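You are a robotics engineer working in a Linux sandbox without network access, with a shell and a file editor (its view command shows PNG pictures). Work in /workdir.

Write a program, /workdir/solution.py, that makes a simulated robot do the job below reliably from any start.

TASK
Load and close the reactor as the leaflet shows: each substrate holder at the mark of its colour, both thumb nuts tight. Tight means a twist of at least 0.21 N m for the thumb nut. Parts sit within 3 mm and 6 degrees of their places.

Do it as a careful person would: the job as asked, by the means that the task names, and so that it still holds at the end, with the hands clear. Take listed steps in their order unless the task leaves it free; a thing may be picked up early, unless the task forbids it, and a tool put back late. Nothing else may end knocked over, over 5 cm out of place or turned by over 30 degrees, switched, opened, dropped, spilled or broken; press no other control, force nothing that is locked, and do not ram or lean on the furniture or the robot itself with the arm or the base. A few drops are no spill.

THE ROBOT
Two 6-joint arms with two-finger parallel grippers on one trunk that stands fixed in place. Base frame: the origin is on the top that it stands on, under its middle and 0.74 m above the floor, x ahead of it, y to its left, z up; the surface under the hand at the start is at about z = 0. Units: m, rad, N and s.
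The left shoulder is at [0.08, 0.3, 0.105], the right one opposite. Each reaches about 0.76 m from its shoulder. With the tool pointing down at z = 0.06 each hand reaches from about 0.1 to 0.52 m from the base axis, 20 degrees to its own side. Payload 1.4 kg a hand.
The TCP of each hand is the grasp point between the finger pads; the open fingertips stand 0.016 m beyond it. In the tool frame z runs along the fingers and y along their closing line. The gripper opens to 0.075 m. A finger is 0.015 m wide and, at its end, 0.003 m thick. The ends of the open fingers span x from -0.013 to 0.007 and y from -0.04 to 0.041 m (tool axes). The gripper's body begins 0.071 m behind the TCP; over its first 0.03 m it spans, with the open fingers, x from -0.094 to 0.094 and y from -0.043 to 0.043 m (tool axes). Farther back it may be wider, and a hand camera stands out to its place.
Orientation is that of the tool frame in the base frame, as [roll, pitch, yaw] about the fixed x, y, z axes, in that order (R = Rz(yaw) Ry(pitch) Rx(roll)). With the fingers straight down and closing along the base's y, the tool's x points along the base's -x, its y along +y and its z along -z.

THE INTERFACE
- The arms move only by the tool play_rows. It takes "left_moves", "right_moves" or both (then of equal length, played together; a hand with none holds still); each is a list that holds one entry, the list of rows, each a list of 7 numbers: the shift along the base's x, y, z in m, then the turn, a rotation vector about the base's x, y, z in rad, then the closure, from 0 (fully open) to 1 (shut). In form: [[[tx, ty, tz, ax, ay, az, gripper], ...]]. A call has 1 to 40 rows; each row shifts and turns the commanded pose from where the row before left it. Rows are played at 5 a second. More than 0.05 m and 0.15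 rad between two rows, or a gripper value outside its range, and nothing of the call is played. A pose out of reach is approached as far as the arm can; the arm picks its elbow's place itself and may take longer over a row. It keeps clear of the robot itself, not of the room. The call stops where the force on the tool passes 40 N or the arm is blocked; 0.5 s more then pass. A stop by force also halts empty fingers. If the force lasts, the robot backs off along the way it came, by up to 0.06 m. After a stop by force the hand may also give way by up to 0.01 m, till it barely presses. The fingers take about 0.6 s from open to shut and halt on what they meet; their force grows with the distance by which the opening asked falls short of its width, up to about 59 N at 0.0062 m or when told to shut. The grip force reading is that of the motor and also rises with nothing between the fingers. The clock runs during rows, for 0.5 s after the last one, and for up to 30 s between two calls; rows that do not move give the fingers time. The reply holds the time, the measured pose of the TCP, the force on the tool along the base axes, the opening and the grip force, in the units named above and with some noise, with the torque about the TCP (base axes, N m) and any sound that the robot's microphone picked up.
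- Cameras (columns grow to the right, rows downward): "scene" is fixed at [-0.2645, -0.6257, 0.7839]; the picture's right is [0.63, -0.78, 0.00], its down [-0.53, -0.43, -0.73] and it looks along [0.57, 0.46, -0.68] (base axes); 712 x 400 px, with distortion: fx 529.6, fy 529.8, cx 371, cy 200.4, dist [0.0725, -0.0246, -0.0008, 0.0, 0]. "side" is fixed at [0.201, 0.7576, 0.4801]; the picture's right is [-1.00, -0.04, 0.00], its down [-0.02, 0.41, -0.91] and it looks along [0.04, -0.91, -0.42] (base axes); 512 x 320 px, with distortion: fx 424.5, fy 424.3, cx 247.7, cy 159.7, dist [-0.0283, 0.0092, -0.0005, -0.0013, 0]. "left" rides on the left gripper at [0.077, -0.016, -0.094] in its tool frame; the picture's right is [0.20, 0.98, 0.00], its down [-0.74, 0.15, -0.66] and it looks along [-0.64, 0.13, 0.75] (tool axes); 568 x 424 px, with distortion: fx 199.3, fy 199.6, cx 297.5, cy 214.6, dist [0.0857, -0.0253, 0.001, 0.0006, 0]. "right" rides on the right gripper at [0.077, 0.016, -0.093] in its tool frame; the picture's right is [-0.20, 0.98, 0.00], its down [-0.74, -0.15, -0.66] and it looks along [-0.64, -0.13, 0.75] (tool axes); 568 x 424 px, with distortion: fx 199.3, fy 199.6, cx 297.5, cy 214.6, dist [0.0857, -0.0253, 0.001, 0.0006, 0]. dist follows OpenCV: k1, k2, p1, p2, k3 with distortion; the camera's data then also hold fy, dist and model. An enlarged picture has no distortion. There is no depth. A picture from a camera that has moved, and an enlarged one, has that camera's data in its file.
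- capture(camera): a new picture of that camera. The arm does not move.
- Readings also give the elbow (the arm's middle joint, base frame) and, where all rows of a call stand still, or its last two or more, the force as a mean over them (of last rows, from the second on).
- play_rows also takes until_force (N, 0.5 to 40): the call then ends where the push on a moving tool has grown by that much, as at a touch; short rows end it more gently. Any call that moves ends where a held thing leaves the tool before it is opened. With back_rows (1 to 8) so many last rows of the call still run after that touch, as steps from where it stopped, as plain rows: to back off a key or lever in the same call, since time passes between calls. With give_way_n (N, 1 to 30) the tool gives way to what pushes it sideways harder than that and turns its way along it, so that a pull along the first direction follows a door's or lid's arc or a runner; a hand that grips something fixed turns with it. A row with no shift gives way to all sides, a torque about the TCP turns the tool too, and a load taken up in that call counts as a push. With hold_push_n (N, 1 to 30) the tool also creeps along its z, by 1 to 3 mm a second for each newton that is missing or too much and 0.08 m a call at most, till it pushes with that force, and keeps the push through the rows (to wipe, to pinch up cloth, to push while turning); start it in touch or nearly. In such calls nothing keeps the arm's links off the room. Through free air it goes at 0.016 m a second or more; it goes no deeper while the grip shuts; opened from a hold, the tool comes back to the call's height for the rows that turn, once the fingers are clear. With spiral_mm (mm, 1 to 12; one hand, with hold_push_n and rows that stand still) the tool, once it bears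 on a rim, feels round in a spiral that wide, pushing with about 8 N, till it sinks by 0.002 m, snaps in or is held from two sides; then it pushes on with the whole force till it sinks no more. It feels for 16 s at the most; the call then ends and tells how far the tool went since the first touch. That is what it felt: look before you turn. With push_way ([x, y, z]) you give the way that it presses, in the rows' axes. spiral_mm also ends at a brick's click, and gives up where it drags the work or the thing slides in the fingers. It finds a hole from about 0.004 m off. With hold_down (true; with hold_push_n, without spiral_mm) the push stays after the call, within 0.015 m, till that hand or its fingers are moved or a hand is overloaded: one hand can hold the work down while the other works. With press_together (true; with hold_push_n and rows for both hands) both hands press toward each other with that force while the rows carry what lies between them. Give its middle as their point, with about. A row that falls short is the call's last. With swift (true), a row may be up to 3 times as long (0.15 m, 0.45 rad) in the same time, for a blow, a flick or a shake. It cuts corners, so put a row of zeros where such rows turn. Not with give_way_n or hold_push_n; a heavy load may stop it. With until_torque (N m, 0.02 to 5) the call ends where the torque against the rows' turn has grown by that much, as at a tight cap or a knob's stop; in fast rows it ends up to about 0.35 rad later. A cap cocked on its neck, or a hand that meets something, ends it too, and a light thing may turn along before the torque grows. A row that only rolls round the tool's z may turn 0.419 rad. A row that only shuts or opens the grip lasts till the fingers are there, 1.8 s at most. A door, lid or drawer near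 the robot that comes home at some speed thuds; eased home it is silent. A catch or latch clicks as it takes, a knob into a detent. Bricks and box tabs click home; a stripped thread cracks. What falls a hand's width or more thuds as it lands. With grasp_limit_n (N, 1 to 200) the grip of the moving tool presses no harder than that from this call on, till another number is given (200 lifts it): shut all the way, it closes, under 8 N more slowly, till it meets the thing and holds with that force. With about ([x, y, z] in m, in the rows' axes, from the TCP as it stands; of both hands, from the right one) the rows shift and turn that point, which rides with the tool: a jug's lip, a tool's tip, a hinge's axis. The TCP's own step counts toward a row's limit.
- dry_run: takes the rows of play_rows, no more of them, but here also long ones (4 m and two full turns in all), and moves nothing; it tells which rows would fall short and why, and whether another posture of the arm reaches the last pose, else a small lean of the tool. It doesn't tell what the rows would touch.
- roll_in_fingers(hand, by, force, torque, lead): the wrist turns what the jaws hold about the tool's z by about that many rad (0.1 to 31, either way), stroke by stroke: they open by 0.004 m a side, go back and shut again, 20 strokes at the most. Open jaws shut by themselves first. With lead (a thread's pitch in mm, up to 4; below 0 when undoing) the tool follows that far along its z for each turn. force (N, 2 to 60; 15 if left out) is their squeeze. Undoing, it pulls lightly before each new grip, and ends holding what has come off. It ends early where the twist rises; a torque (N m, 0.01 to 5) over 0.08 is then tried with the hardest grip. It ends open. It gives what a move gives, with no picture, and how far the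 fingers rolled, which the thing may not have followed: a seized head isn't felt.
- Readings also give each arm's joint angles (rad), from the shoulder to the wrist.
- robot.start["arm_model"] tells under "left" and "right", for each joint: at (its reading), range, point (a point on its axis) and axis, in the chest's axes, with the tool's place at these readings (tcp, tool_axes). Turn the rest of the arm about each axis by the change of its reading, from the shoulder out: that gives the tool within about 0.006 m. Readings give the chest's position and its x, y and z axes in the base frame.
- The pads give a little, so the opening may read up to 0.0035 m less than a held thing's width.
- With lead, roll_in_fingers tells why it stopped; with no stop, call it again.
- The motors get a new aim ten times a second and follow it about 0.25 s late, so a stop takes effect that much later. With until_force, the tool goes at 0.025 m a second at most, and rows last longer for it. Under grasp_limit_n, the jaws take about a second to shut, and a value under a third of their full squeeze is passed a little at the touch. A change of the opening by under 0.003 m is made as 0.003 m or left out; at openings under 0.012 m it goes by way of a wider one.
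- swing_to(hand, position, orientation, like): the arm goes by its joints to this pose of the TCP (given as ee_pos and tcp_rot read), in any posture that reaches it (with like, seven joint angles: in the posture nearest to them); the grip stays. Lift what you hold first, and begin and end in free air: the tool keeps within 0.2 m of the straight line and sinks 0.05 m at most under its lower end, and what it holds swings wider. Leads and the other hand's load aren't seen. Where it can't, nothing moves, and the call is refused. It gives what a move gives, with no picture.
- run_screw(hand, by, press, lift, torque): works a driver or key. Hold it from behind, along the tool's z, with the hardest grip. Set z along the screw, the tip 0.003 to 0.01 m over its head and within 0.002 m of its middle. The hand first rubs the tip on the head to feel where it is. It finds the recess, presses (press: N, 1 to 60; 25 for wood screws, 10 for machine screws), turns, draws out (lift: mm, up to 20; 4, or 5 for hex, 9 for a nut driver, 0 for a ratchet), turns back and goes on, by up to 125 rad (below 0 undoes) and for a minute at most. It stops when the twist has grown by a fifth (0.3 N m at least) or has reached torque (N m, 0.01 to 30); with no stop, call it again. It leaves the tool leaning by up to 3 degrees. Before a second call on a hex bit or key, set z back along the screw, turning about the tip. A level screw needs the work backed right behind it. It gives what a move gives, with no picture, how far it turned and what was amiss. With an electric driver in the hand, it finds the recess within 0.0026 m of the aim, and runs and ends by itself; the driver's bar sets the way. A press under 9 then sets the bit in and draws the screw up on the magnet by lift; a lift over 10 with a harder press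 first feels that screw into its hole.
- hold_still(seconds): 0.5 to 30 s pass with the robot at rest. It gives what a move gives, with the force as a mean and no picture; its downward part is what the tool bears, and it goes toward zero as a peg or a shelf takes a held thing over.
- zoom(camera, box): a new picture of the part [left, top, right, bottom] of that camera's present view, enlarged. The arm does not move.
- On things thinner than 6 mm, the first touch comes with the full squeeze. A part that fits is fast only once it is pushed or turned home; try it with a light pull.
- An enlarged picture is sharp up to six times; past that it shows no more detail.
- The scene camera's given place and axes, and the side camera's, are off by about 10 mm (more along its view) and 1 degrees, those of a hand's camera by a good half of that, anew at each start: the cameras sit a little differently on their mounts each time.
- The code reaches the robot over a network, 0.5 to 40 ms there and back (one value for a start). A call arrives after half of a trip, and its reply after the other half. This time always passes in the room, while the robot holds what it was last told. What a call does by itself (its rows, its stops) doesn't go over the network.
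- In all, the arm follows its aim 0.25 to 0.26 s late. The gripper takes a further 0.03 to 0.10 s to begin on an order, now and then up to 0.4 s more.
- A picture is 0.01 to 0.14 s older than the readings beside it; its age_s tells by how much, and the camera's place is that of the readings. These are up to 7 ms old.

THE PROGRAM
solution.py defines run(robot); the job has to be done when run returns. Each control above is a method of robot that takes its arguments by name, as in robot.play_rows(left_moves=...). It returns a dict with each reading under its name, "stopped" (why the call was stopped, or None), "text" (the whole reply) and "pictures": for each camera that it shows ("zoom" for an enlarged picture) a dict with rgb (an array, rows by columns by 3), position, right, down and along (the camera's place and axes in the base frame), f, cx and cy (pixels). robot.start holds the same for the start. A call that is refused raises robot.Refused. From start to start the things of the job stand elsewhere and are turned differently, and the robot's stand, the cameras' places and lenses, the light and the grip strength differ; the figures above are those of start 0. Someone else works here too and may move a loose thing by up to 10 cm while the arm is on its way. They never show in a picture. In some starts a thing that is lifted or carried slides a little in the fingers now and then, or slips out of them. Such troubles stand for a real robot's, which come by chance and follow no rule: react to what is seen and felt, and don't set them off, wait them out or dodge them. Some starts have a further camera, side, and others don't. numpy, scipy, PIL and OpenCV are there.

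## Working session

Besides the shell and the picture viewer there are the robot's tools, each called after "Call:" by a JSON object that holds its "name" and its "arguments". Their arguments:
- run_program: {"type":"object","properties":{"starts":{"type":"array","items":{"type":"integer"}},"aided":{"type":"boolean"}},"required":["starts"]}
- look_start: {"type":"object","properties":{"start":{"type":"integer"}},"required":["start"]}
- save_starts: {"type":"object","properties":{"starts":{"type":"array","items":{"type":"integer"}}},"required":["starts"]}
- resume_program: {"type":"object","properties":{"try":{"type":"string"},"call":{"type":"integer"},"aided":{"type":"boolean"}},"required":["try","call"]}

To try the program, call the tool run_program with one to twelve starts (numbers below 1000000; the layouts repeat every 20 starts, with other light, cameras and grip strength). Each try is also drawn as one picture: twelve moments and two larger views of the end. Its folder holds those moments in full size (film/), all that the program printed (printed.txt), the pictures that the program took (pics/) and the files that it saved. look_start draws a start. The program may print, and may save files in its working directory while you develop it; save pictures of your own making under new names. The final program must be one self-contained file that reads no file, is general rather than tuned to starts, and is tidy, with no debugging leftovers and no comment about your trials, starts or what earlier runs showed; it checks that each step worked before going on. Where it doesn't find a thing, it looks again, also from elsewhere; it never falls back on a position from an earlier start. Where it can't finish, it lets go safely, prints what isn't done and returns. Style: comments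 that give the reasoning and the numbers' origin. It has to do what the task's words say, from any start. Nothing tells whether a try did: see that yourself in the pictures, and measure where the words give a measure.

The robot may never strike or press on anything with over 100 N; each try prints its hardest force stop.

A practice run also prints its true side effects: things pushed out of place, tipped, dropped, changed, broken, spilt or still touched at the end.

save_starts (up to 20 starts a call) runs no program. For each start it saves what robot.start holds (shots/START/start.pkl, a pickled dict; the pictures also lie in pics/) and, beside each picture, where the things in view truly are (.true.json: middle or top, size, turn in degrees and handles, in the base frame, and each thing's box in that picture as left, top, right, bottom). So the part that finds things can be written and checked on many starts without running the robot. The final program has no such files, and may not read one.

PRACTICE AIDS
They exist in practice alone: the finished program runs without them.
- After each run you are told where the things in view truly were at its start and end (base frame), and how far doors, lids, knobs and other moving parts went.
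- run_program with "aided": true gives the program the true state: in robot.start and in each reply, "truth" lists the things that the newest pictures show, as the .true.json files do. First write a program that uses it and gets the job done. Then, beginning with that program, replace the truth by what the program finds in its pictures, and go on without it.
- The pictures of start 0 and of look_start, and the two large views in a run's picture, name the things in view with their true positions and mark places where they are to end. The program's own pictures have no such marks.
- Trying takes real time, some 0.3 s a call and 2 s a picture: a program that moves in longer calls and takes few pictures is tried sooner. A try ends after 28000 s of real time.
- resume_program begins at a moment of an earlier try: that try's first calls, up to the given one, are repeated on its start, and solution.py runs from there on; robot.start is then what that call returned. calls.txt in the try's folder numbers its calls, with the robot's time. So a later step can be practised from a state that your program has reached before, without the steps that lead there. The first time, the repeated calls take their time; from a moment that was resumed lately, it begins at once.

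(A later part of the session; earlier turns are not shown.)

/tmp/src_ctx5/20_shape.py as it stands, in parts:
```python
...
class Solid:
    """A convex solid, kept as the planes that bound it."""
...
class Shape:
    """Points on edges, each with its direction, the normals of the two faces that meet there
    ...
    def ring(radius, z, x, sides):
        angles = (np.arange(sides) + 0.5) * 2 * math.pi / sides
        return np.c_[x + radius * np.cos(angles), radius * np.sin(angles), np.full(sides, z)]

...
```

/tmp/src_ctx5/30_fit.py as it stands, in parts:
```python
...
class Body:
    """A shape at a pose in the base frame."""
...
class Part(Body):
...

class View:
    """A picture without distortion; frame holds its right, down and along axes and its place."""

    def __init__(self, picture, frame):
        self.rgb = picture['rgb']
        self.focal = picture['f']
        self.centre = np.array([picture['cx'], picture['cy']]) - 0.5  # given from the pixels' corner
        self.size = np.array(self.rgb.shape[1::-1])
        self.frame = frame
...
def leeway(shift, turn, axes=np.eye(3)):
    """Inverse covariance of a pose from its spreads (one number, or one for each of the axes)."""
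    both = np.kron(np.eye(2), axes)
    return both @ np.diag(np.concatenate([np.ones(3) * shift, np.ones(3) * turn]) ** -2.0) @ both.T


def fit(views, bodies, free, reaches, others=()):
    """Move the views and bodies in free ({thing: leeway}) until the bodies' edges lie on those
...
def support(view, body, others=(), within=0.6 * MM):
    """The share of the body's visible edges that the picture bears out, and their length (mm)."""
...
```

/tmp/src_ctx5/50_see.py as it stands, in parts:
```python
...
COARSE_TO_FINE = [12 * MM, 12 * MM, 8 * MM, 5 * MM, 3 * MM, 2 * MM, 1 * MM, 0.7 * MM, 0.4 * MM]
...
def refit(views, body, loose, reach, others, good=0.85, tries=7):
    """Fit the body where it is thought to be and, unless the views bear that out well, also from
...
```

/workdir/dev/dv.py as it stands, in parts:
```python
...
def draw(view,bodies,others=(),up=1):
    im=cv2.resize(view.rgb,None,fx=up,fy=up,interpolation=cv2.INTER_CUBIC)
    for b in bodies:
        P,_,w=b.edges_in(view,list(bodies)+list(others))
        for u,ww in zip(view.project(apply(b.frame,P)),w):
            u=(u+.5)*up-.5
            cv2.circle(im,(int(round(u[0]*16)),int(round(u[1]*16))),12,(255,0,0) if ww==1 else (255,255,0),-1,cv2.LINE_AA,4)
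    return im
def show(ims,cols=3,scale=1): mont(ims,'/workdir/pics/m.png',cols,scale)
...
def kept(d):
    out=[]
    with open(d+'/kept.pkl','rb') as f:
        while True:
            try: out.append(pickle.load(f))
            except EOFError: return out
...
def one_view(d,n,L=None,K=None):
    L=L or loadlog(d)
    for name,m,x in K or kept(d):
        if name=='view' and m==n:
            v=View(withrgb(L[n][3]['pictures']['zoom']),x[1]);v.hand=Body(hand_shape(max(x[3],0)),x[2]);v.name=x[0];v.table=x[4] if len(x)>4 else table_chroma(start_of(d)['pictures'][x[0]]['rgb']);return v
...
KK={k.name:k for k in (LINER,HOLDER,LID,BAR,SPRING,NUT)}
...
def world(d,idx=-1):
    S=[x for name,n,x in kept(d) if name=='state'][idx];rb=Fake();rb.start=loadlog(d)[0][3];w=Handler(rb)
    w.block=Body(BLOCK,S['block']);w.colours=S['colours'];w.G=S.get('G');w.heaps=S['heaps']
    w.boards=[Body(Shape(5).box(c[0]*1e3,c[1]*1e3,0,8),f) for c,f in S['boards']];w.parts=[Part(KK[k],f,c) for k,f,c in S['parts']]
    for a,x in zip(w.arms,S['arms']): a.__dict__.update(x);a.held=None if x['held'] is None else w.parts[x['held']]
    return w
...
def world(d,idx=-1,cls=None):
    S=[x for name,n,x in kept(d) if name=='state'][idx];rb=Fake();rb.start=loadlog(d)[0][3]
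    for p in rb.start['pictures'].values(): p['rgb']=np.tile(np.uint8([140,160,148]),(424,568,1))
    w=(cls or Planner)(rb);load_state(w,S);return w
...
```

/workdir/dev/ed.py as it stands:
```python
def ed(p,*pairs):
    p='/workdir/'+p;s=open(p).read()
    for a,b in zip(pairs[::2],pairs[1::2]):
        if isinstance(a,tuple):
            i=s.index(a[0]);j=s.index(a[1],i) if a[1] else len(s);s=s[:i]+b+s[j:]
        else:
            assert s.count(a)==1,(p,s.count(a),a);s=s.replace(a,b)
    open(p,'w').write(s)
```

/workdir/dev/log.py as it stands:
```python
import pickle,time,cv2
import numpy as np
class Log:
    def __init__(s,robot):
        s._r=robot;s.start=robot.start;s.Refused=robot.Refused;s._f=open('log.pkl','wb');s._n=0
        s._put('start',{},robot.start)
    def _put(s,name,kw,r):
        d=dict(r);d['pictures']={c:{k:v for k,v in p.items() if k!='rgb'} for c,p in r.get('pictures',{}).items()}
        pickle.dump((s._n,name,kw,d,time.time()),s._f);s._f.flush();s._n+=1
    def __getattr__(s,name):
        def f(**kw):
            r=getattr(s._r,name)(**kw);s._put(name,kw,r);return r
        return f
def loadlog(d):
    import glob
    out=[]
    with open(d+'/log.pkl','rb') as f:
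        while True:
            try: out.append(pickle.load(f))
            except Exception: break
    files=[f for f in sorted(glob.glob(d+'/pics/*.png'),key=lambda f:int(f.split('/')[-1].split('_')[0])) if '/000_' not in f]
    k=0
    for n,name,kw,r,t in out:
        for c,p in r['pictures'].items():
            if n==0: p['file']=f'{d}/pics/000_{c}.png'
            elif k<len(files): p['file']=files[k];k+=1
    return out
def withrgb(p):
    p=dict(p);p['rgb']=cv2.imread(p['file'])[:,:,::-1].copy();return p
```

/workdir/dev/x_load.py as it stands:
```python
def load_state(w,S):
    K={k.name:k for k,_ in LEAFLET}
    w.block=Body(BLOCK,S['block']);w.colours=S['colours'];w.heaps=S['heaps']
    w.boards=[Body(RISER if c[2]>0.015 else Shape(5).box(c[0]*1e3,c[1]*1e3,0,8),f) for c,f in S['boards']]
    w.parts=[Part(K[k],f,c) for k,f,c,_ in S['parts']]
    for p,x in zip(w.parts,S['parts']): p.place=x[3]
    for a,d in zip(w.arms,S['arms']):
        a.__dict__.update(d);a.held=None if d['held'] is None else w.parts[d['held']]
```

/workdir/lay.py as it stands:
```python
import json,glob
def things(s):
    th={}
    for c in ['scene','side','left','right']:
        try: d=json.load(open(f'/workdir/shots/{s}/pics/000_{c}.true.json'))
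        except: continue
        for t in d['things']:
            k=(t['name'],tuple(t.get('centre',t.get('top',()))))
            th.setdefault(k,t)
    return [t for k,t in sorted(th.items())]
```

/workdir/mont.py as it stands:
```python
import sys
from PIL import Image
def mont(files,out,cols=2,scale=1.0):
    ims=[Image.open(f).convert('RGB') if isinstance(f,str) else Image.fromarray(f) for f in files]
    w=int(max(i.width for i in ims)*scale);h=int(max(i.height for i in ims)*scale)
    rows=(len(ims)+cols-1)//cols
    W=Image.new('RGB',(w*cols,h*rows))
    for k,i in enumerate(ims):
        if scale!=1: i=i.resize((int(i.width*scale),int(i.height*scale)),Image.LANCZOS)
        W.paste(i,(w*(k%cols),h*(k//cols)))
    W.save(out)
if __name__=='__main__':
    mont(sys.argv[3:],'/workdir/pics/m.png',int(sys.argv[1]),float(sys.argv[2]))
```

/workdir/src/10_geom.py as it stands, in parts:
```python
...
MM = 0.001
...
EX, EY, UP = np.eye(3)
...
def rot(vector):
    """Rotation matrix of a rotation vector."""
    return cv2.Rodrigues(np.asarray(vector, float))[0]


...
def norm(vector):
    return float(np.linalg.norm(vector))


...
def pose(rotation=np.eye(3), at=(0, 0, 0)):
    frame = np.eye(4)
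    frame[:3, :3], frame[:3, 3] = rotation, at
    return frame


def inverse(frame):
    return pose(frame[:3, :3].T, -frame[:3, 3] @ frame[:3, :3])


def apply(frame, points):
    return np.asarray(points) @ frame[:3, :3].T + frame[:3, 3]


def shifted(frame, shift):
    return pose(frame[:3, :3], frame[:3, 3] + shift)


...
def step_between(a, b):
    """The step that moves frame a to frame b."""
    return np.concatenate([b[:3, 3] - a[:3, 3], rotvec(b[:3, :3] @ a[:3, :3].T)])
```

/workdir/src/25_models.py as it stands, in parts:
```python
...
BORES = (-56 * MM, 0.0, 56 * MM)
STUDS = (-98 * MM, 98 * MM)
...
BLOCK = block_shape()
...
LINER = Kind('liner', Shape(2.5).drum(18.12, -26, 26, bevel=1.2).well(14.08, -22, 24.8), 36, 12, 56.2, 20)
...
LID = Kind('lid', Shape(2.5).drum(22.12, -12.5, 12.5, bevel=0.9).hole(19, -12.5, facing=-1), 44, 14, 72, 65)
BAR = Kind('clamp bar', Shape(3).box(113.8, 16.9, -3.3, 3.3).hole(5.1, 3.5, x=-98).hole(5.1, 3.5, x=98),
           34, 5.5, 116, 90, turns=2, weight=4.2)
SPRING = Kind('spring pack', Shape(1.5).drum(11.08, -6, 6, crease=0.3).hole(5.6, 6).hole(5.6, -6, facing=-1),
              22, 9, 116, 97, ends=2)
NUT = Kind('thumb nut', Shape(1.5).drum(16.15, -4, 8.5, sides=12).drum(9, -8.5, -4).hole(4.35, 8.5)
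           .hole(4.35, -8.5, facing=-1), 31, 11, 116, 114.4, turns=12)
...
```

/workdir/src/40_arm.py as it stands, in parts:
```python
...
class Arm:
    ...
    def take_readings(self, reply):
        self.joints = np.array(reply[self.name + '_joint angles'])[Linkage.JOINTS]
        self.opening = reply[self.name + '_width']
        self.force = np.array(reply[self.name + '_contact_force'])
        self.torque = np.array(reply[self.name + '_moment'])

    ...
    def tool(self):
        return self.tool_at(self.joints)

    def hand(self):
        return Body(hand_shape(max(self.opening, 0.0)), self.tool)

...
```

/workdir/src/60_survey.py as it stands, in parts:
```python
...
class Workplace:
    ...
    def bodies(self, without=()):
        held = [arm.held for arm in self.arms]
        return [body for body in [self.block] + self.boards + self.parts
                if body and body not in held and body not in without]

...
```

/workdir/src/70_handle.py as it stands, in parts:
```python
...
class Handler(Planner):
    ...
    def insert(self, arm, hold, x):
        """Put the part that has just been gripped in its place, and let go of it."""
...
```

View /workdir/pics/m.png

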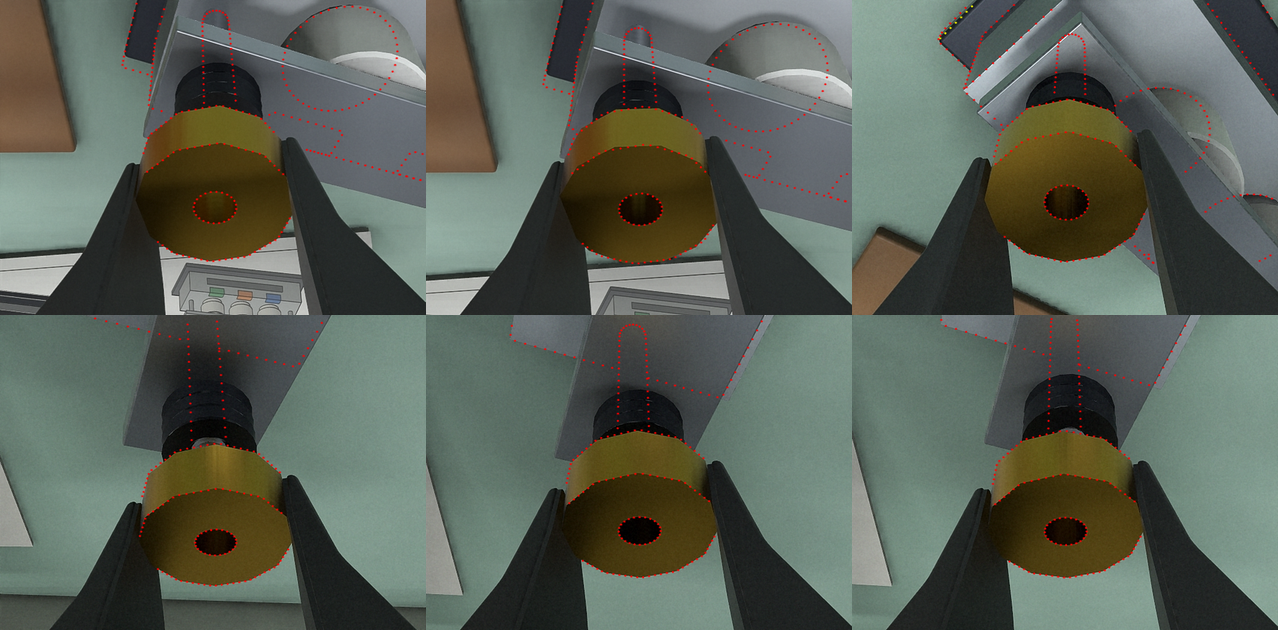

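```bash
cd /workdir; awk '/^\[1036 /{f=1} f' runs/029_start56/dbg.txt | grep -A14 -m1 "DIP 2" | cut -c1-200; awk '/^\[1036 /{f=1} f' runs/029_start56/dbg.txt | grep "DIP\|REPLY\|found\|gone" | head -20 | cut -c1-200; for s in 40 52; do awk '/plan thumb/{f=1} f' runs/029_start$s/dbg.txt | grep -A5 "DIP" | grep "DIP\|miss\|steer 4" | cut -c1-170; done
```

```text
[1037 1561s] DIP 2
[1038 1563s]   steer 4 left [-2.   21.51  1.    0.    0.   -2.  ] [ 1.12 -0.5  -9.3 ] trim [12. -7.  8. -9.  7. -4.] F [5.2 2.6 7.5] [0.04 0.09 0.03]
[1040 1563s] bearings 0.938 [-0.56 -0.18 -1.49 -1.61  3.29  1.59]
[1040 1563s] grip 0.9805 [-0.12 -0.02  0.02 -0.55  7.64 -5.76]
[1040 1563s]  miss [ 0.75  0.12 -6.36  6.46 21.47 -0.  ] []
[1041 1565s]   steer 2 left [2. 2. 2. 0. 1. 0.] [-0.56  0.48 -1.32] trim [12. -7.  8. -9.  7. -4.] F [ 1.1  0.8 -0.1] [ 0.01 -0.01  0.03]
[1042 1566s] REPLY play_rows None ['heard: thud']
[1042 1566s]   fingers 0.038 0.0378 0.2
[1043 1569s]   steer 8 left [-0.51 -6.19 12.3  -8.72 -2.89  0.25] [-0.04  0.29 -0.22] trim [ 12. -12.  16. -16.   7.  -4.] F [4.9 2.1 2.3] [-0.03  0.05  0.02]
[1045 1569s] bearings 0.9662 [ -2.23   0.63   5.72   6.01 -11.63  -0.06]
[1045 1569s] SEAT thumb nut 0.5 inf [-194.31   23.46   -4.28    0.87   -0.51  117.55]
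[1048 1573s] bearings 0.9133 [0.58 0.99 1.51 4.8  0.22 2.02]
[1048 1573s] SEAT thumb nut 0.5 inf [-194.31   23.46   -4.28    0.87   -0.51  117.55]
[1049 1580s]   waiting [13.45 16.56 -3.36  9.68 12.48  2.96]
[1050 1581s]   waiting [13.45 16.56 -3.36  9.68 12.48  2.96]
[1037 1561s] DIP 2
[1042 1566s] REPLY play_rows None ['heard: thud']
[1408 2191s] found spring pack [317.39 627.2    7.83] [ 0.21  0.35 -0.91] 0.7202
[2459 3871s] gone [('spring pack', array([0.32, 0.63, 0.01]))]
[715 1113s] DIP 0
[716 1115s]   steer 4 left [0.  6.7 1.  0.  0.  0. ] [-0.03  0.01 -2.44] trim [-4. -8. -5.  3.  0. -8.] F [ 0.  -1.   0.1] [-0.04 -0.24 -0.04]
[718 1115s]  miss [  0.03   1.51   1.99 -10.24  -1.71   0.  ] [([0.389, -0.195, 0.123], 0)]
[733 1141s] DIP 1
[734 1143s]   steer 4 left [ 0.    7.19  4.   -4.    0.   -1.  ] [ 0.22  0.07 -3.34] trim [ -4. -11.  -5.   1.   0.  -5.] F [-3.3 -1.9 -1.7] [-0.02  0.01  0.01]
[736 1143s]  miss [  1.93  -0.14   1.09  10.86 -22.98   0.  ] [([0.387, -0.193, 0.124], 2)]
[742 1152s] DIP 2
[743 1154s]   steer 4 left [-3.    6.35  5.   -5.    0.   -2.  ] [ 0.49 -0.93 -3.34] trim [ -4. -11.  -5.   7.   0.  -5.] F [ 0.4 -1.4  0.1] [0.   0.05 0.03]
[745 1154s]  miss [ -0.48  -0.09   1.25  16.39 -19.01   0.  ] [([0.39, -0.192, 0.124], 2)]
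[813 1348s] DIP 0
[814 1350s]   steer 4 left [ -3.    -1.14  12.   -14.    -2.    -2.  ] [ 0.71  0.13 -2.89] trim [ -2.  -8. -17.  24.  -2.  -7.] F [ 0.3 -1.3  0. ] [0.07 0.1  0.08]
[816 1350s]  miss [-0.62 -0.02  1.24  5.49  5.44  0.  ] [([0.193, -0.191, 0.123], 0)]
[747 1144s] DIP 0
[748 1146s]   steer 4 left [ 0.    6.31  2.   -2.    0.    0.  ] [ 0.17  0.18 -3.  ] trim [  4.  -7. -20.   7.   2.   3.] F [-2.9 -2.6 -2.7] [ 0.   -0.05 -0.03]
[750 1146s]  miss [ 0.18  0.08  1.04 -2.45  0.93  0.  ] [([0.344, 0.004, 0.124], 1)]
[834 1364s] DIP 0
[835 1366s]   steer 4 left [ 0.    8.62  6.   -9.   -2.    4.  ] [ 1.04  0.67 -3.47] trim [  8.   3. -12.   8.  -1.   8.] F [-1.7  0.6  0.9] [ 0.02 -0.35 -0.04]
[837 1366s]  miss [ 0.43  0.59  1.4  -1.42 -6.11  0.  ] [([0.29, -0.183, 0.123], 0)]
```

```bash
cd /workdir; cat > /tmp/t.py <<'EOF'
import sys;sys.path.insert(0,'/workdir/dev')
from dv import *
d='runs/029_start41';L=loadlog(d);K=kept(d)
n,x=[(n,x) for name,n,x in K if name=='sight' and n==762][0]
wide,close=one_view(d,n-1,L,K),one_view(d,n,L,K)
show([draw(wide,[Body(BLOCK,x[2])],[wide.hand],2)],1,1)
EOF
python /tmp/t.py; awk '/plan clamp/{f=1} f' runs/029_start41/dbg.txt | grep "bearings\|plan\|DIP" | head -48 | cut -c1-100
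```

```text
[630 989s] plan clamp bar right cost 0.625 end 0 lean -5 None
[642 1009s] bearings 1 [-1.31 -0.83 -0.72 -2.19  3.16 -0.46]
[645 1012s] bearings 1 [-0.98 -0.22 -0.15 -1.03  2.92  0.46]
[650 1023s] DIP 0
[653 1025s] bearings 1 [ 0.04  0.92  0.72  0.27 -2.57  4.28]
[656 1027s] bearings 0.9475 [ 0.09  0.31 -0.   -1.67 -0.88 -0.99]
[659 1029s] bearings 0.9178 [-0.64 -1.09  0.    1.67 -2.13  1.96]
[662 1031s] bearings 0.9316 [ 0.22  0.41 -0.14  3.32  1.86 -2.65]
[665 1032s] bearings 0.9203 [ 0.65 -0.64  0.07 -0.01 -1.74  0.62]
[669 1036s] bearings 0.8701 [-0.5   0.69 -0.36  4.24  0.52 -0.39]
[671 1040s] plan spring pack right cost 0.4922 end 1 lean -5 None
[685 1064s] bearings 0.7772 [-1.49 -1.22 -1.6   2.63 -6.11 -0.97]
[688 1067s] bearings 0.7771 [ 1.1   1.32  0.18  3.15 -7.61  4.43]
[688 1067s] DIP 0
[691 1069s] bearings 0.7727 [-1.44 -0.36  0.69 -2.84  4.19  0.99]
[694 1072s] bearings 0.7177 [ 0.54 -0.17 -0.12 -0.15 -2.18 -2.17]
[697 1077s] bearings 0.7314 [-0.51  0.1  -0.97 -2.39  0.92  2.59]
[700 1079s] bearings 0.7087 [-0.08 -0.07  0.36 -0.35 -0.41 -0.7 ]
[704 1083s] bearings 0.7761 [ 0.66  0.63  0.58  3.72  1.39 -1.38]
[706 1086s] plan spring pack right cost 1.788 end 0 lean -15 None
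[718 1110s] bearings 0.8454 [  0.14  -1.27   0.06   1.29 -26.79  -5.1 ]
[721 1112s] bearings 0.9098 [-0.08  1.6   0.7   2.96 -9.27  7.32]
[724 1114s] bearings 0.8737 [-0.82 -0.1   0.55  3.2  19.08  1.18]
[724 1114s] DIP 0
[727 1116s] bearings 0.8644 [-0.04  0.19 -1.7  -2.33  5.86 -0.34]
[730 1121s] bearings 0.85 [-0.73 -0.55  0.44  1.34  4.74 -1.79]
[733 1126s] bearings 0.8298 [ 0.14  0.73 -0.65 -2.97 -1.03  2.11]
[736 1127s] bearings 0.8354 [ 0.16 -0.26  0.59  1.8   0.15 -0.75]
[740 1131s] bearings 0.8696 [-0.56  0.02 -1.31 -0.96  3.53 -0.12]
[742 1136s] plan thumb nut right cost 0.4745 end 0 lean -5 None
[755 1157s] bearings 0.8235 [  0.29  -2.14  -0.25  -6.73 -38.39   0.92]
[758 1160s] bearings 0.8369 [ 0.34  0.47  0.42 -9.43 -7.63  0.58]
[759 1162s] DIP 0
[762 1164s] bearings 0.8648 [ 0.48 -0.53  1.09 -2.78  0.69 -3.75]
[767 1169s] bearings 0.8674 [-0.92  1.15 -1.07  9.51  1.73  7.01]
[770 1175s] bearings 0.8657 [-3.48  2.44  1.89 22.83 16.42 -7.97]
[773 1180s] bearings 0.8248 [-0.19 -1.4   0.86 -1.31 13.58 -5.01]
[779 1190s] bearings 0.8466 [ 0.31  1.7   0.68 13.74 10.25 -0.04]
[782 1195s] bearings 0.8178 [ 0.89  0.9   0.21  1.38 -5.69  1.31]
[785 1202s] bearings 0.8837 [-4.29  2.29  1.48 18.62 20.5  -7.27]
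[802 1225s] plan thumb nut right cost 5.411 end 0 lean 30 None
[808 1238s] plan thumb nut right cost 5.259 end 0 lean 30 None
```

View /workdir/pics/m.png

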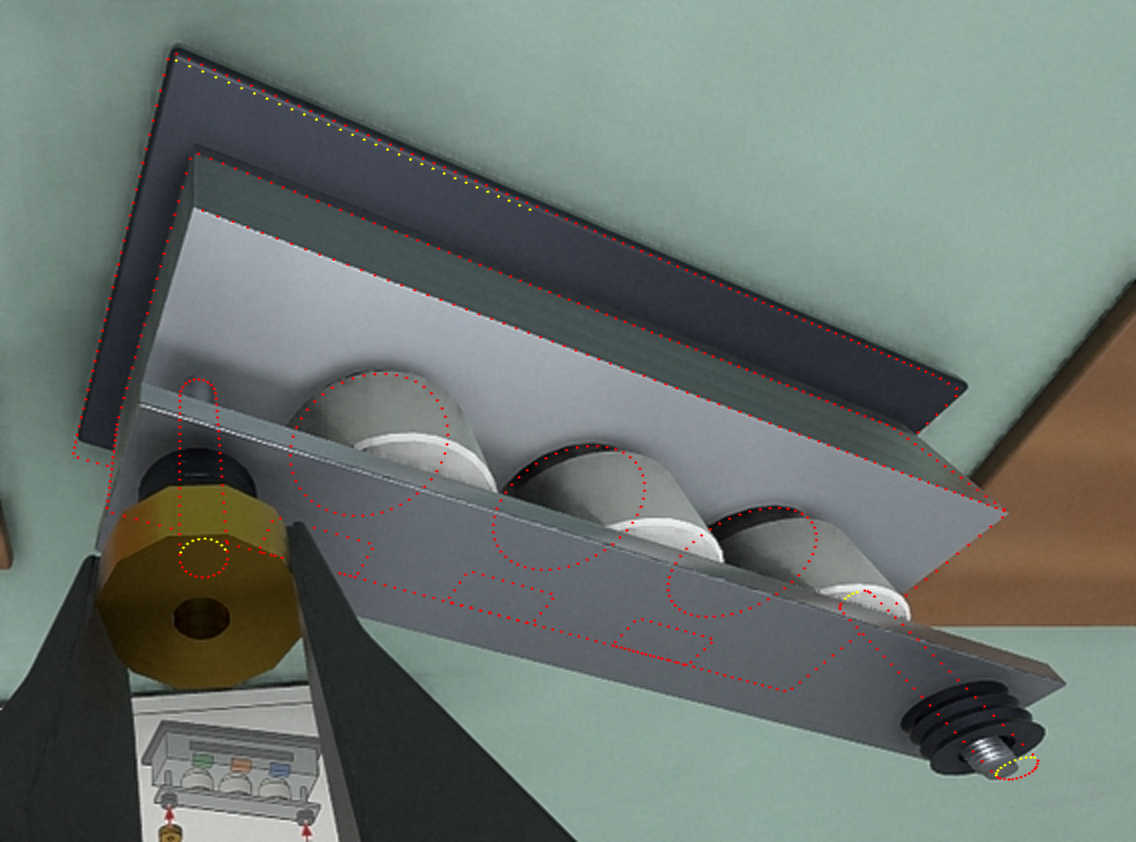

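```bash
cd /workdir; cat > dev/i1.py <<'EOF'
"""offline test of take_bearings schemes"""
import sys;sys.path.insert(0,'/workdir/dev')
from dv import *
import multiprocessing
def cases(d,kinds=('sight','seat')):
    L=loadlog(d);K=kept(d);w=world(d,0,Job)
    for name,n,x in K:
        if name=='state': load_state(w,x)
        if name in kinds:
            V=[one_view(d,m,L,K) for m in (n-1,n)];a=[a for a in w.arms if a.name==V[0].name][0]
            a.take_readings([r for m,_,_,r,_ in L[:n] if 'left_width' in r][-1]);a.drift=np.eye(4)
            C=a.tool@a.mount@inverse(V[1].frame)
            for v in V: v.frame=C@v.frame;v.hand.frame=C@v.hand.frame
            part=Part(KK[x[0]],C@x[1])
            yield n,name,w,V,part,[V[1].hand,part]+[p for p in w.parts if p.place is not None],C@x[2]
def score(V,b,o,within=.6*MM):
    s,l=np.array([support(v,b,o,within) for v in V]).T;return s@l/max(l.sum(),30)
def locked(V,b,o,start=5):
    fit(V,[b],{b:leeway(4*MM,0.0005)},[r for r in COARSE_TO_FINE if 1.5*MM<r<=start*MM],o)
    fit(V,[b],{b:leeway(4*MM,0.015)},[1.5*MM]+COARSE_TO_FINE[-3:],o)
def one(d):
    out=[]
    for i,(n,name,w,V,part,o,old) in enumerate(cases(d)):
        if i%2: continue
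        F=w.block.frame;C=[old]
        for r in [(0,0)]+[(a,b) for a,b in ((.015,0),(-.015,0),(0,.015),(0,-.015))]:
            b=Body(BLOCK,F@pose(at=UP*.056)@pose(rot([*r,0]))@pose(at=-UP*.056));locked(V,b,o);C.append(b.frame)
        b=Body(BLOCK,F);refit(V,b,leeway(4*MM,.015),5*MM,o,good=.8);C.append(b.frame)
        out.append((d[-2:],n,part.kind.name,np.array([score(V,Body(BLOCK,c),o) for c in C]),np.array([apply(inverse(c),part.at) for c in C]),np.array([step_between(F,c) for c in C])))
    return out
if __name__=='__main__':
    R=sum(multiprocessing.Pool(2).map(one,sorted(glob.glob('runs/029_*')),1),[]);pickle.dump(R,open('/tmp/i1.pkl','wb'))
    for j,nm in ((0,'as run'),(1,'locked'),(6,'old fresh')):
        E=np.array([norm((P[j]-P[S.argmax()])[:2])*1e3 for _,_,_,S,P,_ in R]);print(nm,len(E),np.percentile(E,[50,90,97,100]),(E>1).sum())
    print('turn of best',np.percentile([norm(T[S.argmax(),3:])*1e3 for _,_,_,S,P,T in R],[50,90,97,100]))
    for s,n,k,S,P,T in R:
        if max(norm((P[j]-P[S.argmax()])[:2]) for j in (0,1))>1*MM: print(s,n,k[:5],S,np.linalg.norm((P-P[S.argmax()])[:,:2],axis=1).round(4)*1e3,(T[S.argmax(),3:]*1e3).round())
EOF
time python dev/i1.py
```

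```text
as run 384 [ 0.02  0.47  5.43 11.75] 28
locked 384 [0.04 2.18 3.99 8.2 ] 60
old fresh 384 [0.02 1.17 3.1  8.13] 41
turn of best [ 8.6  19.7  27.57 44.98]
40 514 lid [0.82 0.84 0.69 0.82 0.71 0.81 0.82] [1.2 0.  2.2 1.3 1.9 2.3 1.2] [20. -4. -5.]
40 523 lid [0.79 0.69 0.77 0.77 0.59 0.66 0.79] [0.  3.2 0.  0.5 1.5 3.7 0.9] [ 3.  1. -2.]
40 536 lid [0.79 0.68 0.76 0.79 0.58 0.66 0.82] [0.1 2.8 0.3 0.1 1.3 3.1 0. ] [24. -9.  1.]
40 677 sprin [0.83 0.93 0.93 0.93 0.94 0.93 0.93] [2.5 0.1 0.1 0.1 0.  0.1 0.1] [ 5. -8.  2.]
41 243 liner [0.81 0.49 0.38 0.39 0.49 0.38 0.81] [0.  2.  4.3 5.  2.9 5.2 0. ] [ 6.  2. -3.]
41 645 clamp [1.   1.   1.   1.   0.99 1.   1.  ] [0.  2.8 4.1 6.7 0.5 4.9 0.1] [-3.  6.  0.]
41 656 clamp [0.95 0.93 0.92 0.92 0.94 0.95 0.9 ] [0.  1.3 0.3 0.2 0.7 2.1 0.3] [-5.  3.  3.]
41 718 sprin [0.85 0.84 0.84 0.78 0.8  0.83 0.85] [0.1 2.2 2.6 0.4 0.8 1.9 0. ] [  1. -26.  -5.]
41 724 sprin [0.86 0.86 0.89 0.87 0.86 0.86 0.85] [3.4 0.5 0.  2.2 1.2 0.6 1.5] [ 7. -1. -1.]
41 755 thumb [0.82 0.72 0.72 0.7  0.8  0.8  0.83] [0.  3.  3.  2.8 2.1 2.4 0. ] [ -7. -38.   1.]
41 762 thumb [0.79 0.79 0.8  0.79 0.79 0.79 0.83] [1.1 1.7 1.8 1.7 1.6 1.7 0. ] [-10. -44.  -1.]
42 575 clamp [0.98 0.98 0.97 0.96 0.97 0.97 0.98] [0.  2.6 4.4 9.  0.1 5.3 0. ] [4. 3. 2.]
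42 590 clamp [0.97 0.97 0.97 0.87 0.97 0.98 0.97] [5.3 2.5 9.9 5.8 5.1 0.  4.7] [  5. -11.   1.]
42 596 clamp [0.98 0.98 0.98 0.98 0.98 0.98 0.98] [ 8.1  5.9 12.3  0.   8.1  4.   6.9] [-5.  2. -3.]
42 605 clamp [0.96 0.95 0.95 0.96 0.97 0.96 0.95] [2.  2.1 4.6 7.7 0.  4.1 0.4] [-1. 16. -1.]
42 612 clamp [0.97 0.97 0.97 0.86 0.98 0.97 0.97] [ 1.1  2.3  4.9 11.   0.   4.6  0.8] [-3. 15.  1.]
42 621 clamp [0.98 0.97 0.97 0.88 0.98 0.97 0.97] [ 1.5  2.4  4.9 10.5  0.   4.6  0.6] [-3. 16.  1.]
42 627 clamp [0.97 0.98 0.97 0.98 0.98 0.98 0.98] [10.6  5.9 13.   0.   8.1  3.9  8.1] [-4.  2. -1.]
42 637 clamp [0.97 0.97 0.96 0.97 0.97 0.98 0.97] [7.6 2.4 9.4 3.6 4.9 0.  4.7] [  6. -11.  -1.]
42 645 clamp [0.99 0.97 0.97 0.98 0.99 0.98 0.97] [ 0.   4.5  2.5 10.7  2.2  6.7  3. ] [-3. 20.  1.]
42 651 clamp [0.97 0.97 0.97 0.86 0.97 0.98 0.97] [8.3 2.1 9.4 5.2 4.6 0.  5.1] [  7. -11.  -1.]
42 665 clamp [0.97 0.96 0.97 0.98 0.96 0.97 0.96] [ 9.5  3.7 10.6  0.   6.1  1.6  6.1] [-3.  3. -1.]
42 671 clamp [0.97 0.98 0.97 0.98 0.97 0.97 0.98] [7.3 0.  6.8 5.2 2.7 2.4 3. ] [2. 2. 2.]
42 677 clamp [0.96 0.98 0.98 0.98 0.96 0.97 0.98] [7.3 0.  7.  4.  2.3 2.1 2.8] [ 3.  3. -1.]
42 683 clamp [0.97 0.97 0.97 0.97 0.97 0.97 0.97] [11.8  4.9 10.9  0.   6.9  3.   6.9] [-3.  3. -3.]
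42 689 clamp [0.97 0.97 0.97 0.98 0.98 0.97 0.97] [4.7 2.2 3.8 7.3 0.  4.2 0.4] [-2. 16. -1.]
42 695 clamp [0.97 0.97 0.97 0.87 0.98 0.98 0.97] [5.4 2.1 4.5 6.4 0.  3.9 0.2] [-1. 16. -0.]
42 702 clamp [0.98 0.99 0.98 0.98 0.98 0.98 0.99] [5.4 3.  3.7 7.9 0.3 5.5 0. ] [5. 4. 2.]
42 708 clamp [0.98 0.98 0.98 0.98 0.98 0.98 0.98] [ 0.   8.2  1.1 11.6  5.8 10.4  5.5] [-0. 25.  3.]
42 714 clamp [0.98 0.98 0.98 0.98 0.98 0.98 0.97] [8.2 0.  7.  5.4 2.4 2.  2.5] [ 2.  3. -0.]
42 720 clamp [0.97 0.98 0.96 0.97 0.97 0.97 0.97] [8.4 0.  6.8 5.3 2.4 2.  2.5] [ 3.  3. -1.]
42 726 clamp [0.98 0.97 0.98 0.98 0.98 0.98 0.97] [7.1 2.2 4.7 6.1 0.  4.  1.2] [-1. 17.  1.]
52 219 liner [0.89 0.41 0.41 0.42 0.41 0.41 0.89] [0.  4.3 4.3 4.9 4.3 5.1 0. ] [-0. -4.  2.]
52 276 liner [0.87 0.44 0.44 0.44 0.45 0.4  0.87] [0.  4.8 4.7 5.  4.8 5.8 0. ] [-1. -2. -1.]
52 328 holde [0.95 0.68 0.7  0.96 0.71 0.96 0.96] [0.  2.5 2.7 0.  2.8 0.  0. ] [ 1. -0. -0.]
52 491 lid [0.85 0.38 0.36 0.35 0.38 0.33 0.85] [0.  2.7 4.2 2.9 3.7 3.6 0. ] [ 6. 18.  2.]
52 573 lid [0.84 0.42 0.41 0.33 0.37 0.36 0.85] [0.3 2.2 1.7 1.9 4.5 2.1 0. ] [ 1.  5. -1.]
52 646 sprin [0.92 0.78 0.67 0.63 0.91 0.77 0.92] [0.2 1.9 3.  2.2 0.9 1.7 0. ] [ 1. 25. -7.]
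52 660 sprin [0.86 0.86 0.62 0.63 0.87 0.86 0.68] [1.3 1.4 3.  3.1 0.  1.3 1.6] [ 9. 22. -7.]
52 666 sprin [0.94 0.61 0.6  0.65 0.63 0.6  0.86] [0.  3.3 3.2 3.  3.6 2.9 5.2] [10. 25. -6.]
52 918 thumb [0.8  0.65 0.65 0.8  0.79 0.64 0.78] [0.3 1.  1.2 0.  0.8 1.1 0.8] [ 7.  6. -2.]
56 557 lid [0.86 0.54 0.73 0.59 0.86 0.58 0.86] [0.  4.  1.8 2.  0.  3.6 0. ] [-2. 14.  2.]
56 564 lid [0.84 0.61 0.51 0.64 0.61 0.52 0.84] [0.  1.9 3.1 0.2 2.  0.6 0. ] [-2.  2.  3.]
56 600 lid [0.8  0.75 0.73 0.8  0.77 0.73 0.81] [0.  2.5 8.2 0.1 3.  4.7 0. ] [-16.   2.  -0.]
56 627 clamp [1. 1. 1. 1. 1. 1. 1.] [0.  4.  2.9 8.4 1.8 5.8 0.2] [ 9.  2. -0.]
56 633 clamp [1.   1.   1.   0.89 1.   1.   1.  ] [0.  4.1 2.9 9.2 1.9 6.  0.6] [8. 6. 1.]
56 639 clamp [1.   0.99 1.   0.99 0.99 0.99 1.  ] [0.  4.3 2.3 8.7 2.  6.3 1.1] [8. 8. 1.]
56 646 clamp [1.   1.   1.   0.88 1.   1.   1.  ] [ 0.   4.7  1.9 10.6  2.6  6.4  1.5] [ 8. 11.  0.]
56 652 clamp [1.   1.   1.   0.99 0.99 0.99 1.  ] [0.6 1.8 0.  2.1 1.  2.8 1.8] [10. -1. -0.]
56 664 clamp [1.   1.   1.   0.98 1.   1.   1.  ] [1.1 0.  0.5 4.  0.8 0.8 0.2] [ 2.  2. -0.]
56 670 clamp [1.   1.   1.   0.49 0.99 0.99 0.99] [0.  2.  1.6 2.5 1.  2.9 1.9] [11. 15.  2.]
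56 676 clamp [1.   1.   1.   0.92 1.   0.98 1.  ] [0.  6.3 0.6 4.3 3.7 2.7 2.7] [10. 17.  4.]
56 682 clamp [1. 1. 1. 1. 1. 1. 1.] [0.  1.9 1.9 1.9 1.  2.8 1.9] [ 9. 19.  5.]
56 688 clamp [1.   0.71 1.   0.72 0.84 1.   1.  ] [0.  2.1 2.1 2.2 0.9 3.  2.1] [11. 21.  3.]
56 694 clamp [1.   1.   1.   0.91 0.61 0.71 1.  ] [0.  2.7 2.3 2.3 1.4 3.2 2.3] [11. 21.  5.]
56 700 clamp [1.   1.   1.   0.48 1.   1.   1.  ] [0.  2.3 2.3 2.2 1.5 3.2 2.3] [ 9. 23.  6.]
56 706 clamp [1.   0.99 0.99 0.73 0.99 1.   0.99] [0.  2.6 2.5 2.7 1.6 3.5 2.5] [ 7. 24.  6.]
56 712 clamp [1.   0.72 1.   0.5  0.81 0.87 1.  ] [0.  2.7 2.7 2.9 1.9 3.6 2.7] [10. 25.  7.]
56 718 clamp [1. 1. 1. 1. 1. 1. 1.] [0.  2.8 2.8 2.8 1.9 3.8 2.8] [10. 27.  3.]
56 724 clamp [1.   1.   1.   0.93 0.85 1.   1.  ] [0.  3.  2.9 3.  2.2 3.9 2.9] [11. 28.  3.]
56 730 clamp [1.   0.87 1.   0.94 0.82 1.   1.  ] [0.  3.1 3.1 3.1 2.3 4.1 3.1] [12. 28.  4.]
56 736 clamp [1.   1.   1.   0.78 1.   1.   1.  ] [0.  3.2 3.2 1.8 2.3 4.1 3.1] [ 9. 29.  5.]
56 742 clamp [1.   1.   1.   0.49 0.99 1.   1.  ] [0.  3.1 3.1 2.2 2.3 4.  3.1] [11. 30.  4.]
56 778 clamp [0.88 1.   1.   1.   0.97 0.89 0.96] [1.  0.3 0.  0.4 1.  0.6 1.2] [13.  0. -1.]
56 784 clamp [1.   1.   1.   0.62 0.98 1.   1.  ] [0.  1.2 1.2 1.2 2.1 0.3 1.2] [ 5. -5.  3.]
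56 880 sprin [0.9  0.89 0.89 0.87 0.88 0.62 0.9 ] [0.  1.1 2.5 0.5 1.1 3.  0.1] [-13.   6.   5.]
56 887 sprin [0.81 0.71 0.71 0.88 0.88 0.72 0.89] [1.8 1.2 2.3 0.6 0.3 1.1 0. ] [-13.   8.   0.]
56 899 sprin [0.88 0.56 0.63 0.84 0.87 0.66 0.88] [0.  1.6 2.4 0.3 2.4 1.5 2.3] [-26.   8.   2.]
56 905 sprin [0.88 0.77 0.68 0.72 0.8  0.8  0.89] [0.  2.  4.8 1.2 1.7 1.9 0. ] [-22.  11.   5.]
56 1033 thumb [0.91 0.96 0.97 0.96 0.93 0.97 0.96] [4.3 0.4 0.4 0.4 0.7 0.  0.3] [ 4. -5. -1.]
56 1054 thumb [0.74 0.84 0.75 0.82 0.83 0.84 0.83] [2.9 0.3 2.2 0.2 0.5 0.  0.3] [-17. -10.  -1.]
real	1m11.722s
user	2m8.645s
sys	0m0.871s
```

```bash
cd /workdir; cat > dev/i2.py <<'EOF'
import sys;sys.path.insert(0,'/workdir/dev')
from i1 import *
ims=[]
for a in sys.argv[2:]:
    s,m=a.split(':')
    for n,name,w,V,part,o,old in cases(f'runs/{sys.argv[1]}_start{s}'):
        if n>=int(m): ims+=[draw(v,[Body(BLOCK,old),part],[b for b in o if b is not part]) for v in V];break
show(ims,4,.66)
EOF
python dev/i2.py 029 42:590 56:706 52:666 56:899
```

```text
(no output)
```

View /workdir/pics/m.png

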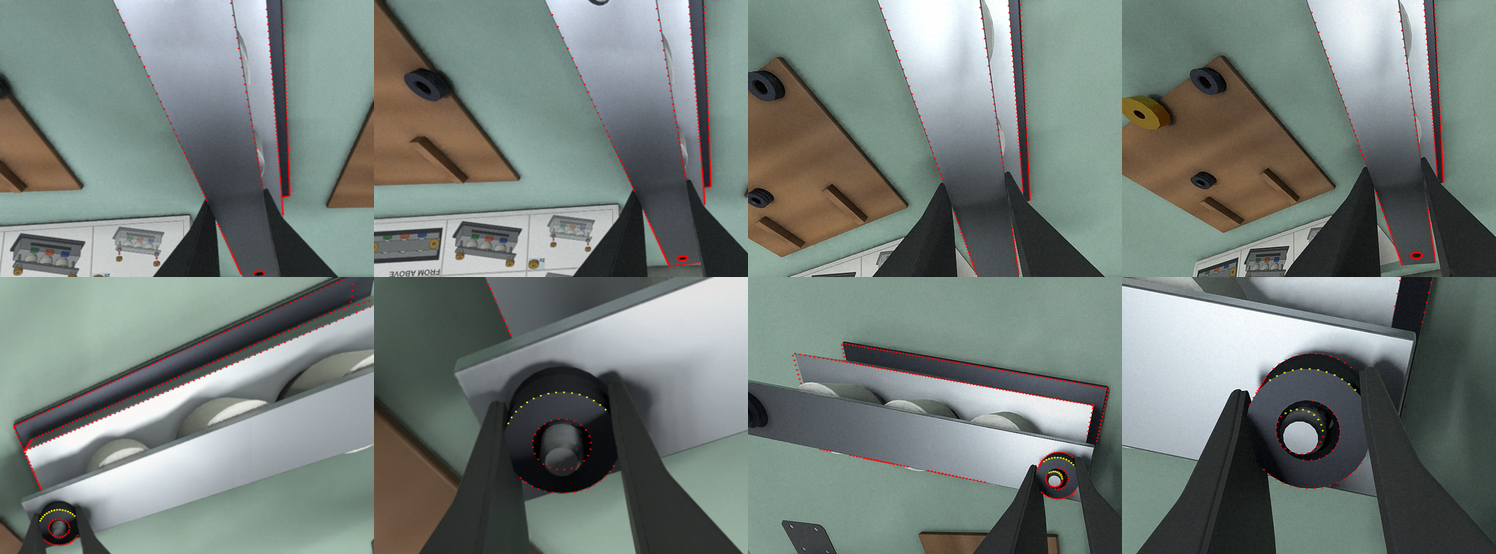

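```bash
cd /workdir; python - <<'EOF'
import sys;sys.path.insert(0,'/workdir/dev')
from ed import ed
ed('src/30_fit.py',"class View:",'''def joined(bodies):
    """The bodies as one, with the frame of the first."""
    shape = Shape(bodies[0].shape.spacing)
    for body in bodies:
        into = inverse(bodies[0].frame) @ body.frame
        edges = body.shape.edges.copy()
        edges[:, :12] = (edges[:, :12].reshape(-1, 4, 3) @ into[:3, :3].T).reshape(-1, 12)
        edges[:, :3] += into[:3, 3]
        shape.edges = np.vstack([shape.edges, edges])
        shape.solids += [Solid(apply(into, solid.corners)) for solid in body.shape.solids]
    return Body(shape, bodies[0].frame)


class View:''')
EOF
cat > dev/i3.py <<'EOF'
import sys;sys.path.insert(0,'/workdir/dev')
from i1 import *
def one(d):
    out=[];L=loadlog(d)
    for i,(n,name,w,V,part,o,old) in enumerate(cases(d)):
        if part.kind is BAR or (i%3 and part.kind not in (SPRING,NUT)): continue
        F=w.block.frame;C=[old];M=[p for p in o[2:] if p.kind in (LINER,LID,BAR,SPRING)];b=joined([w.block]+M);o2=[p for p in o if p not in M]
        for off in np.vstack([np.zeros(3),Shape.ring(4*MM,0,0,6)]):
            b.frame=shifted(F,off);fit(V,[b],{b:leeway(4*MM,.015)},COARSE_TO_FINE[3:],o2);C.append(b.frame)
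        S=np.array([score(V,Body(b.shape,c),o2) for c in C]);bb=Body(BLOCK,C[1+S[1:].argmax()]);fit(V,[bb],{bb:leeway(1*MM,.005)},COARSE_TO_FINE[-3:],o);C.append(bb.frame)
        out.append((d[-2:],n,part.kind.name,S,np.array([apply(inverse(c),part.at) for c in C]),np.array([step_between(F,c) for c in C]),name))
    return out
if __name__=='__main__':
    R=sum(multiprocessing.Pool(2).map(one,sorted(glob.glob('runs/029_*')),1),[]);pickle.dump(R,open('/tmp/i3.pkl','wb'))
    for k in ('liner','holder','lid','spring pack','thumb nut'):
        Q=[r for r in R if r[2]==k];print(k,len(Q),'best sup',np.percentile([r[3][1:].max() for r in Q],[0,10,50]),'turn',np.percentile([norm(r[5][1+r[3][1:].argmax(),3:])*1e3 for r in Q],[50,90,100]))
        for j,nm in ((0,'as run'),(1,'first'),(8,'block after')):
            E=np.array([norm((r[4][j]-r[4][1+r[3][1:].argmax()])[:2])*1e3 for r in Q]);print('  ',nm,np.percentile(E,[50,90,100]),(E>1).sum(),end='')
        I=[r for r in Q if r[6]=='sight' and r[4][0][2]-KK[k].half<KK[k].entry-(.8 if k=='thumb nut' else 5)*MM];off=lambda p:min(norm(p[:2]-[x,0]) for x in BORES+STUDS)*1e3
        print('\n   off axis when in: run',np.percentile([off(r[4][0]) for r in I],[50,90,100]),'joined',np.percentile([off(r[4][1+r[3][1:].argmax()]) for r in I],[50,90,100]),'after',np.percentile([off(r[4][8]) for r in I],[50,90,100]))
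        print('   worst wrong sup',sorted([(round(float(s),2),round(float(r[3][1:].max()),2)) for r in Q for s,p in zip(r[3][1:],r[4][1:]) if norm((p-r[4][1+r[3][1:].argmax()])[:2])>1.2*MM])[-6:])
EOF
time python dev/i3.py
```

```text
liner 65 best sup [0.76 0.82 0.89] turn [ 7.5  15.78 25.32]
   as run [0.02 0.17 0.58] 0   first [0.01 0.64 3.07] 6   block after [0.02 0.13 0.28] 0
   off axis when in: run [0.47 1.18 1.91] joined [0.45 1.1  1.91] after [0.48 1.2  1.91]
   worst wrong sup [(0.71, 0.85), (0.72, 0.94), (0.73, 0.93), (0.74, 0.92), (0.77, 0.94), (0.84, 0.95)]
holder 59 best sup [0.74 0.78 0.88] turn [ 6.91 14.14 38.  ]
   as run [0.05 0.21 1.34] 2   first [0.   0.1  2.55] 3   block after [0.04 0.12 0.27] 0
   off axis when in: run [1.25 2.16 4.34] joined [1.22 2.23 4.43] after [1.25 2.18 4.36]
   worst wrong sup [(0.72, 0.89), (0.78, 0.94), (0.78, 0.95), (0.78, 0.95), (0.84, 0.87), (0.84, 0.87)]
lid 44 best sup [0.73 0.77 0.82] turn [ 9.79 16.97 21.61]
   as run [0.11 0.58 2.87] 2   first [0.01 0.4  3.49] 3   block after [0.08 0.4  0.48] 0
   off axis when in: run [0.8  1.14 2.39] joined [0.95 1.09 1.23] after [0.83 1.14 1.14]
   worst wrong sup [(0.65, 0.88), (0.65, 0.93), (0.67, 0.96), (0.68, 0.77), (0.81, 0.95), (0.81, 0.95)]
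spring pack 64 best sup [0.61 0.65 0.73] turn [ 8.75 19.28 24.8 ]
   as run [1.29 3.07 4.28] 43   first [0.05 1.11 1.46] 7   block after [0.5  0.89 1.32] 5
   off axis when in: run [0.68 2.21 2.45] joined [1.03 1.99 2.48] after [0.86 2.   2.46]
   worst wrong sup [(0.7, 0.7), (0.7, 0.72), (0.7, 0.79), (0.7, 0.79), (0.71, 0.9), (0.74, 0.92)]
thumb nut 68 best sup [0.61 0.69 0.78] turn [ 9.48 22.67 26.13]
   as run [0.88 3.09 8.26] 30   first [0.02 0.76 2.66] 3   block after [0.38 0.78 1.47] 3
   off axis when in: run [0.68 1.64 1.75] joined [1.16 1.92 2.13] after [1.14 1.87 2.14]
   worst wrong sup [(0.74, 0.77), (0.74, 0.78), (0.75, 0.8), (0.75, 0.85), (0.75, 0.85), (0.77, 0.78)]
real	1m17.930s
user	2m20.838s
sys	0m0.962s
```

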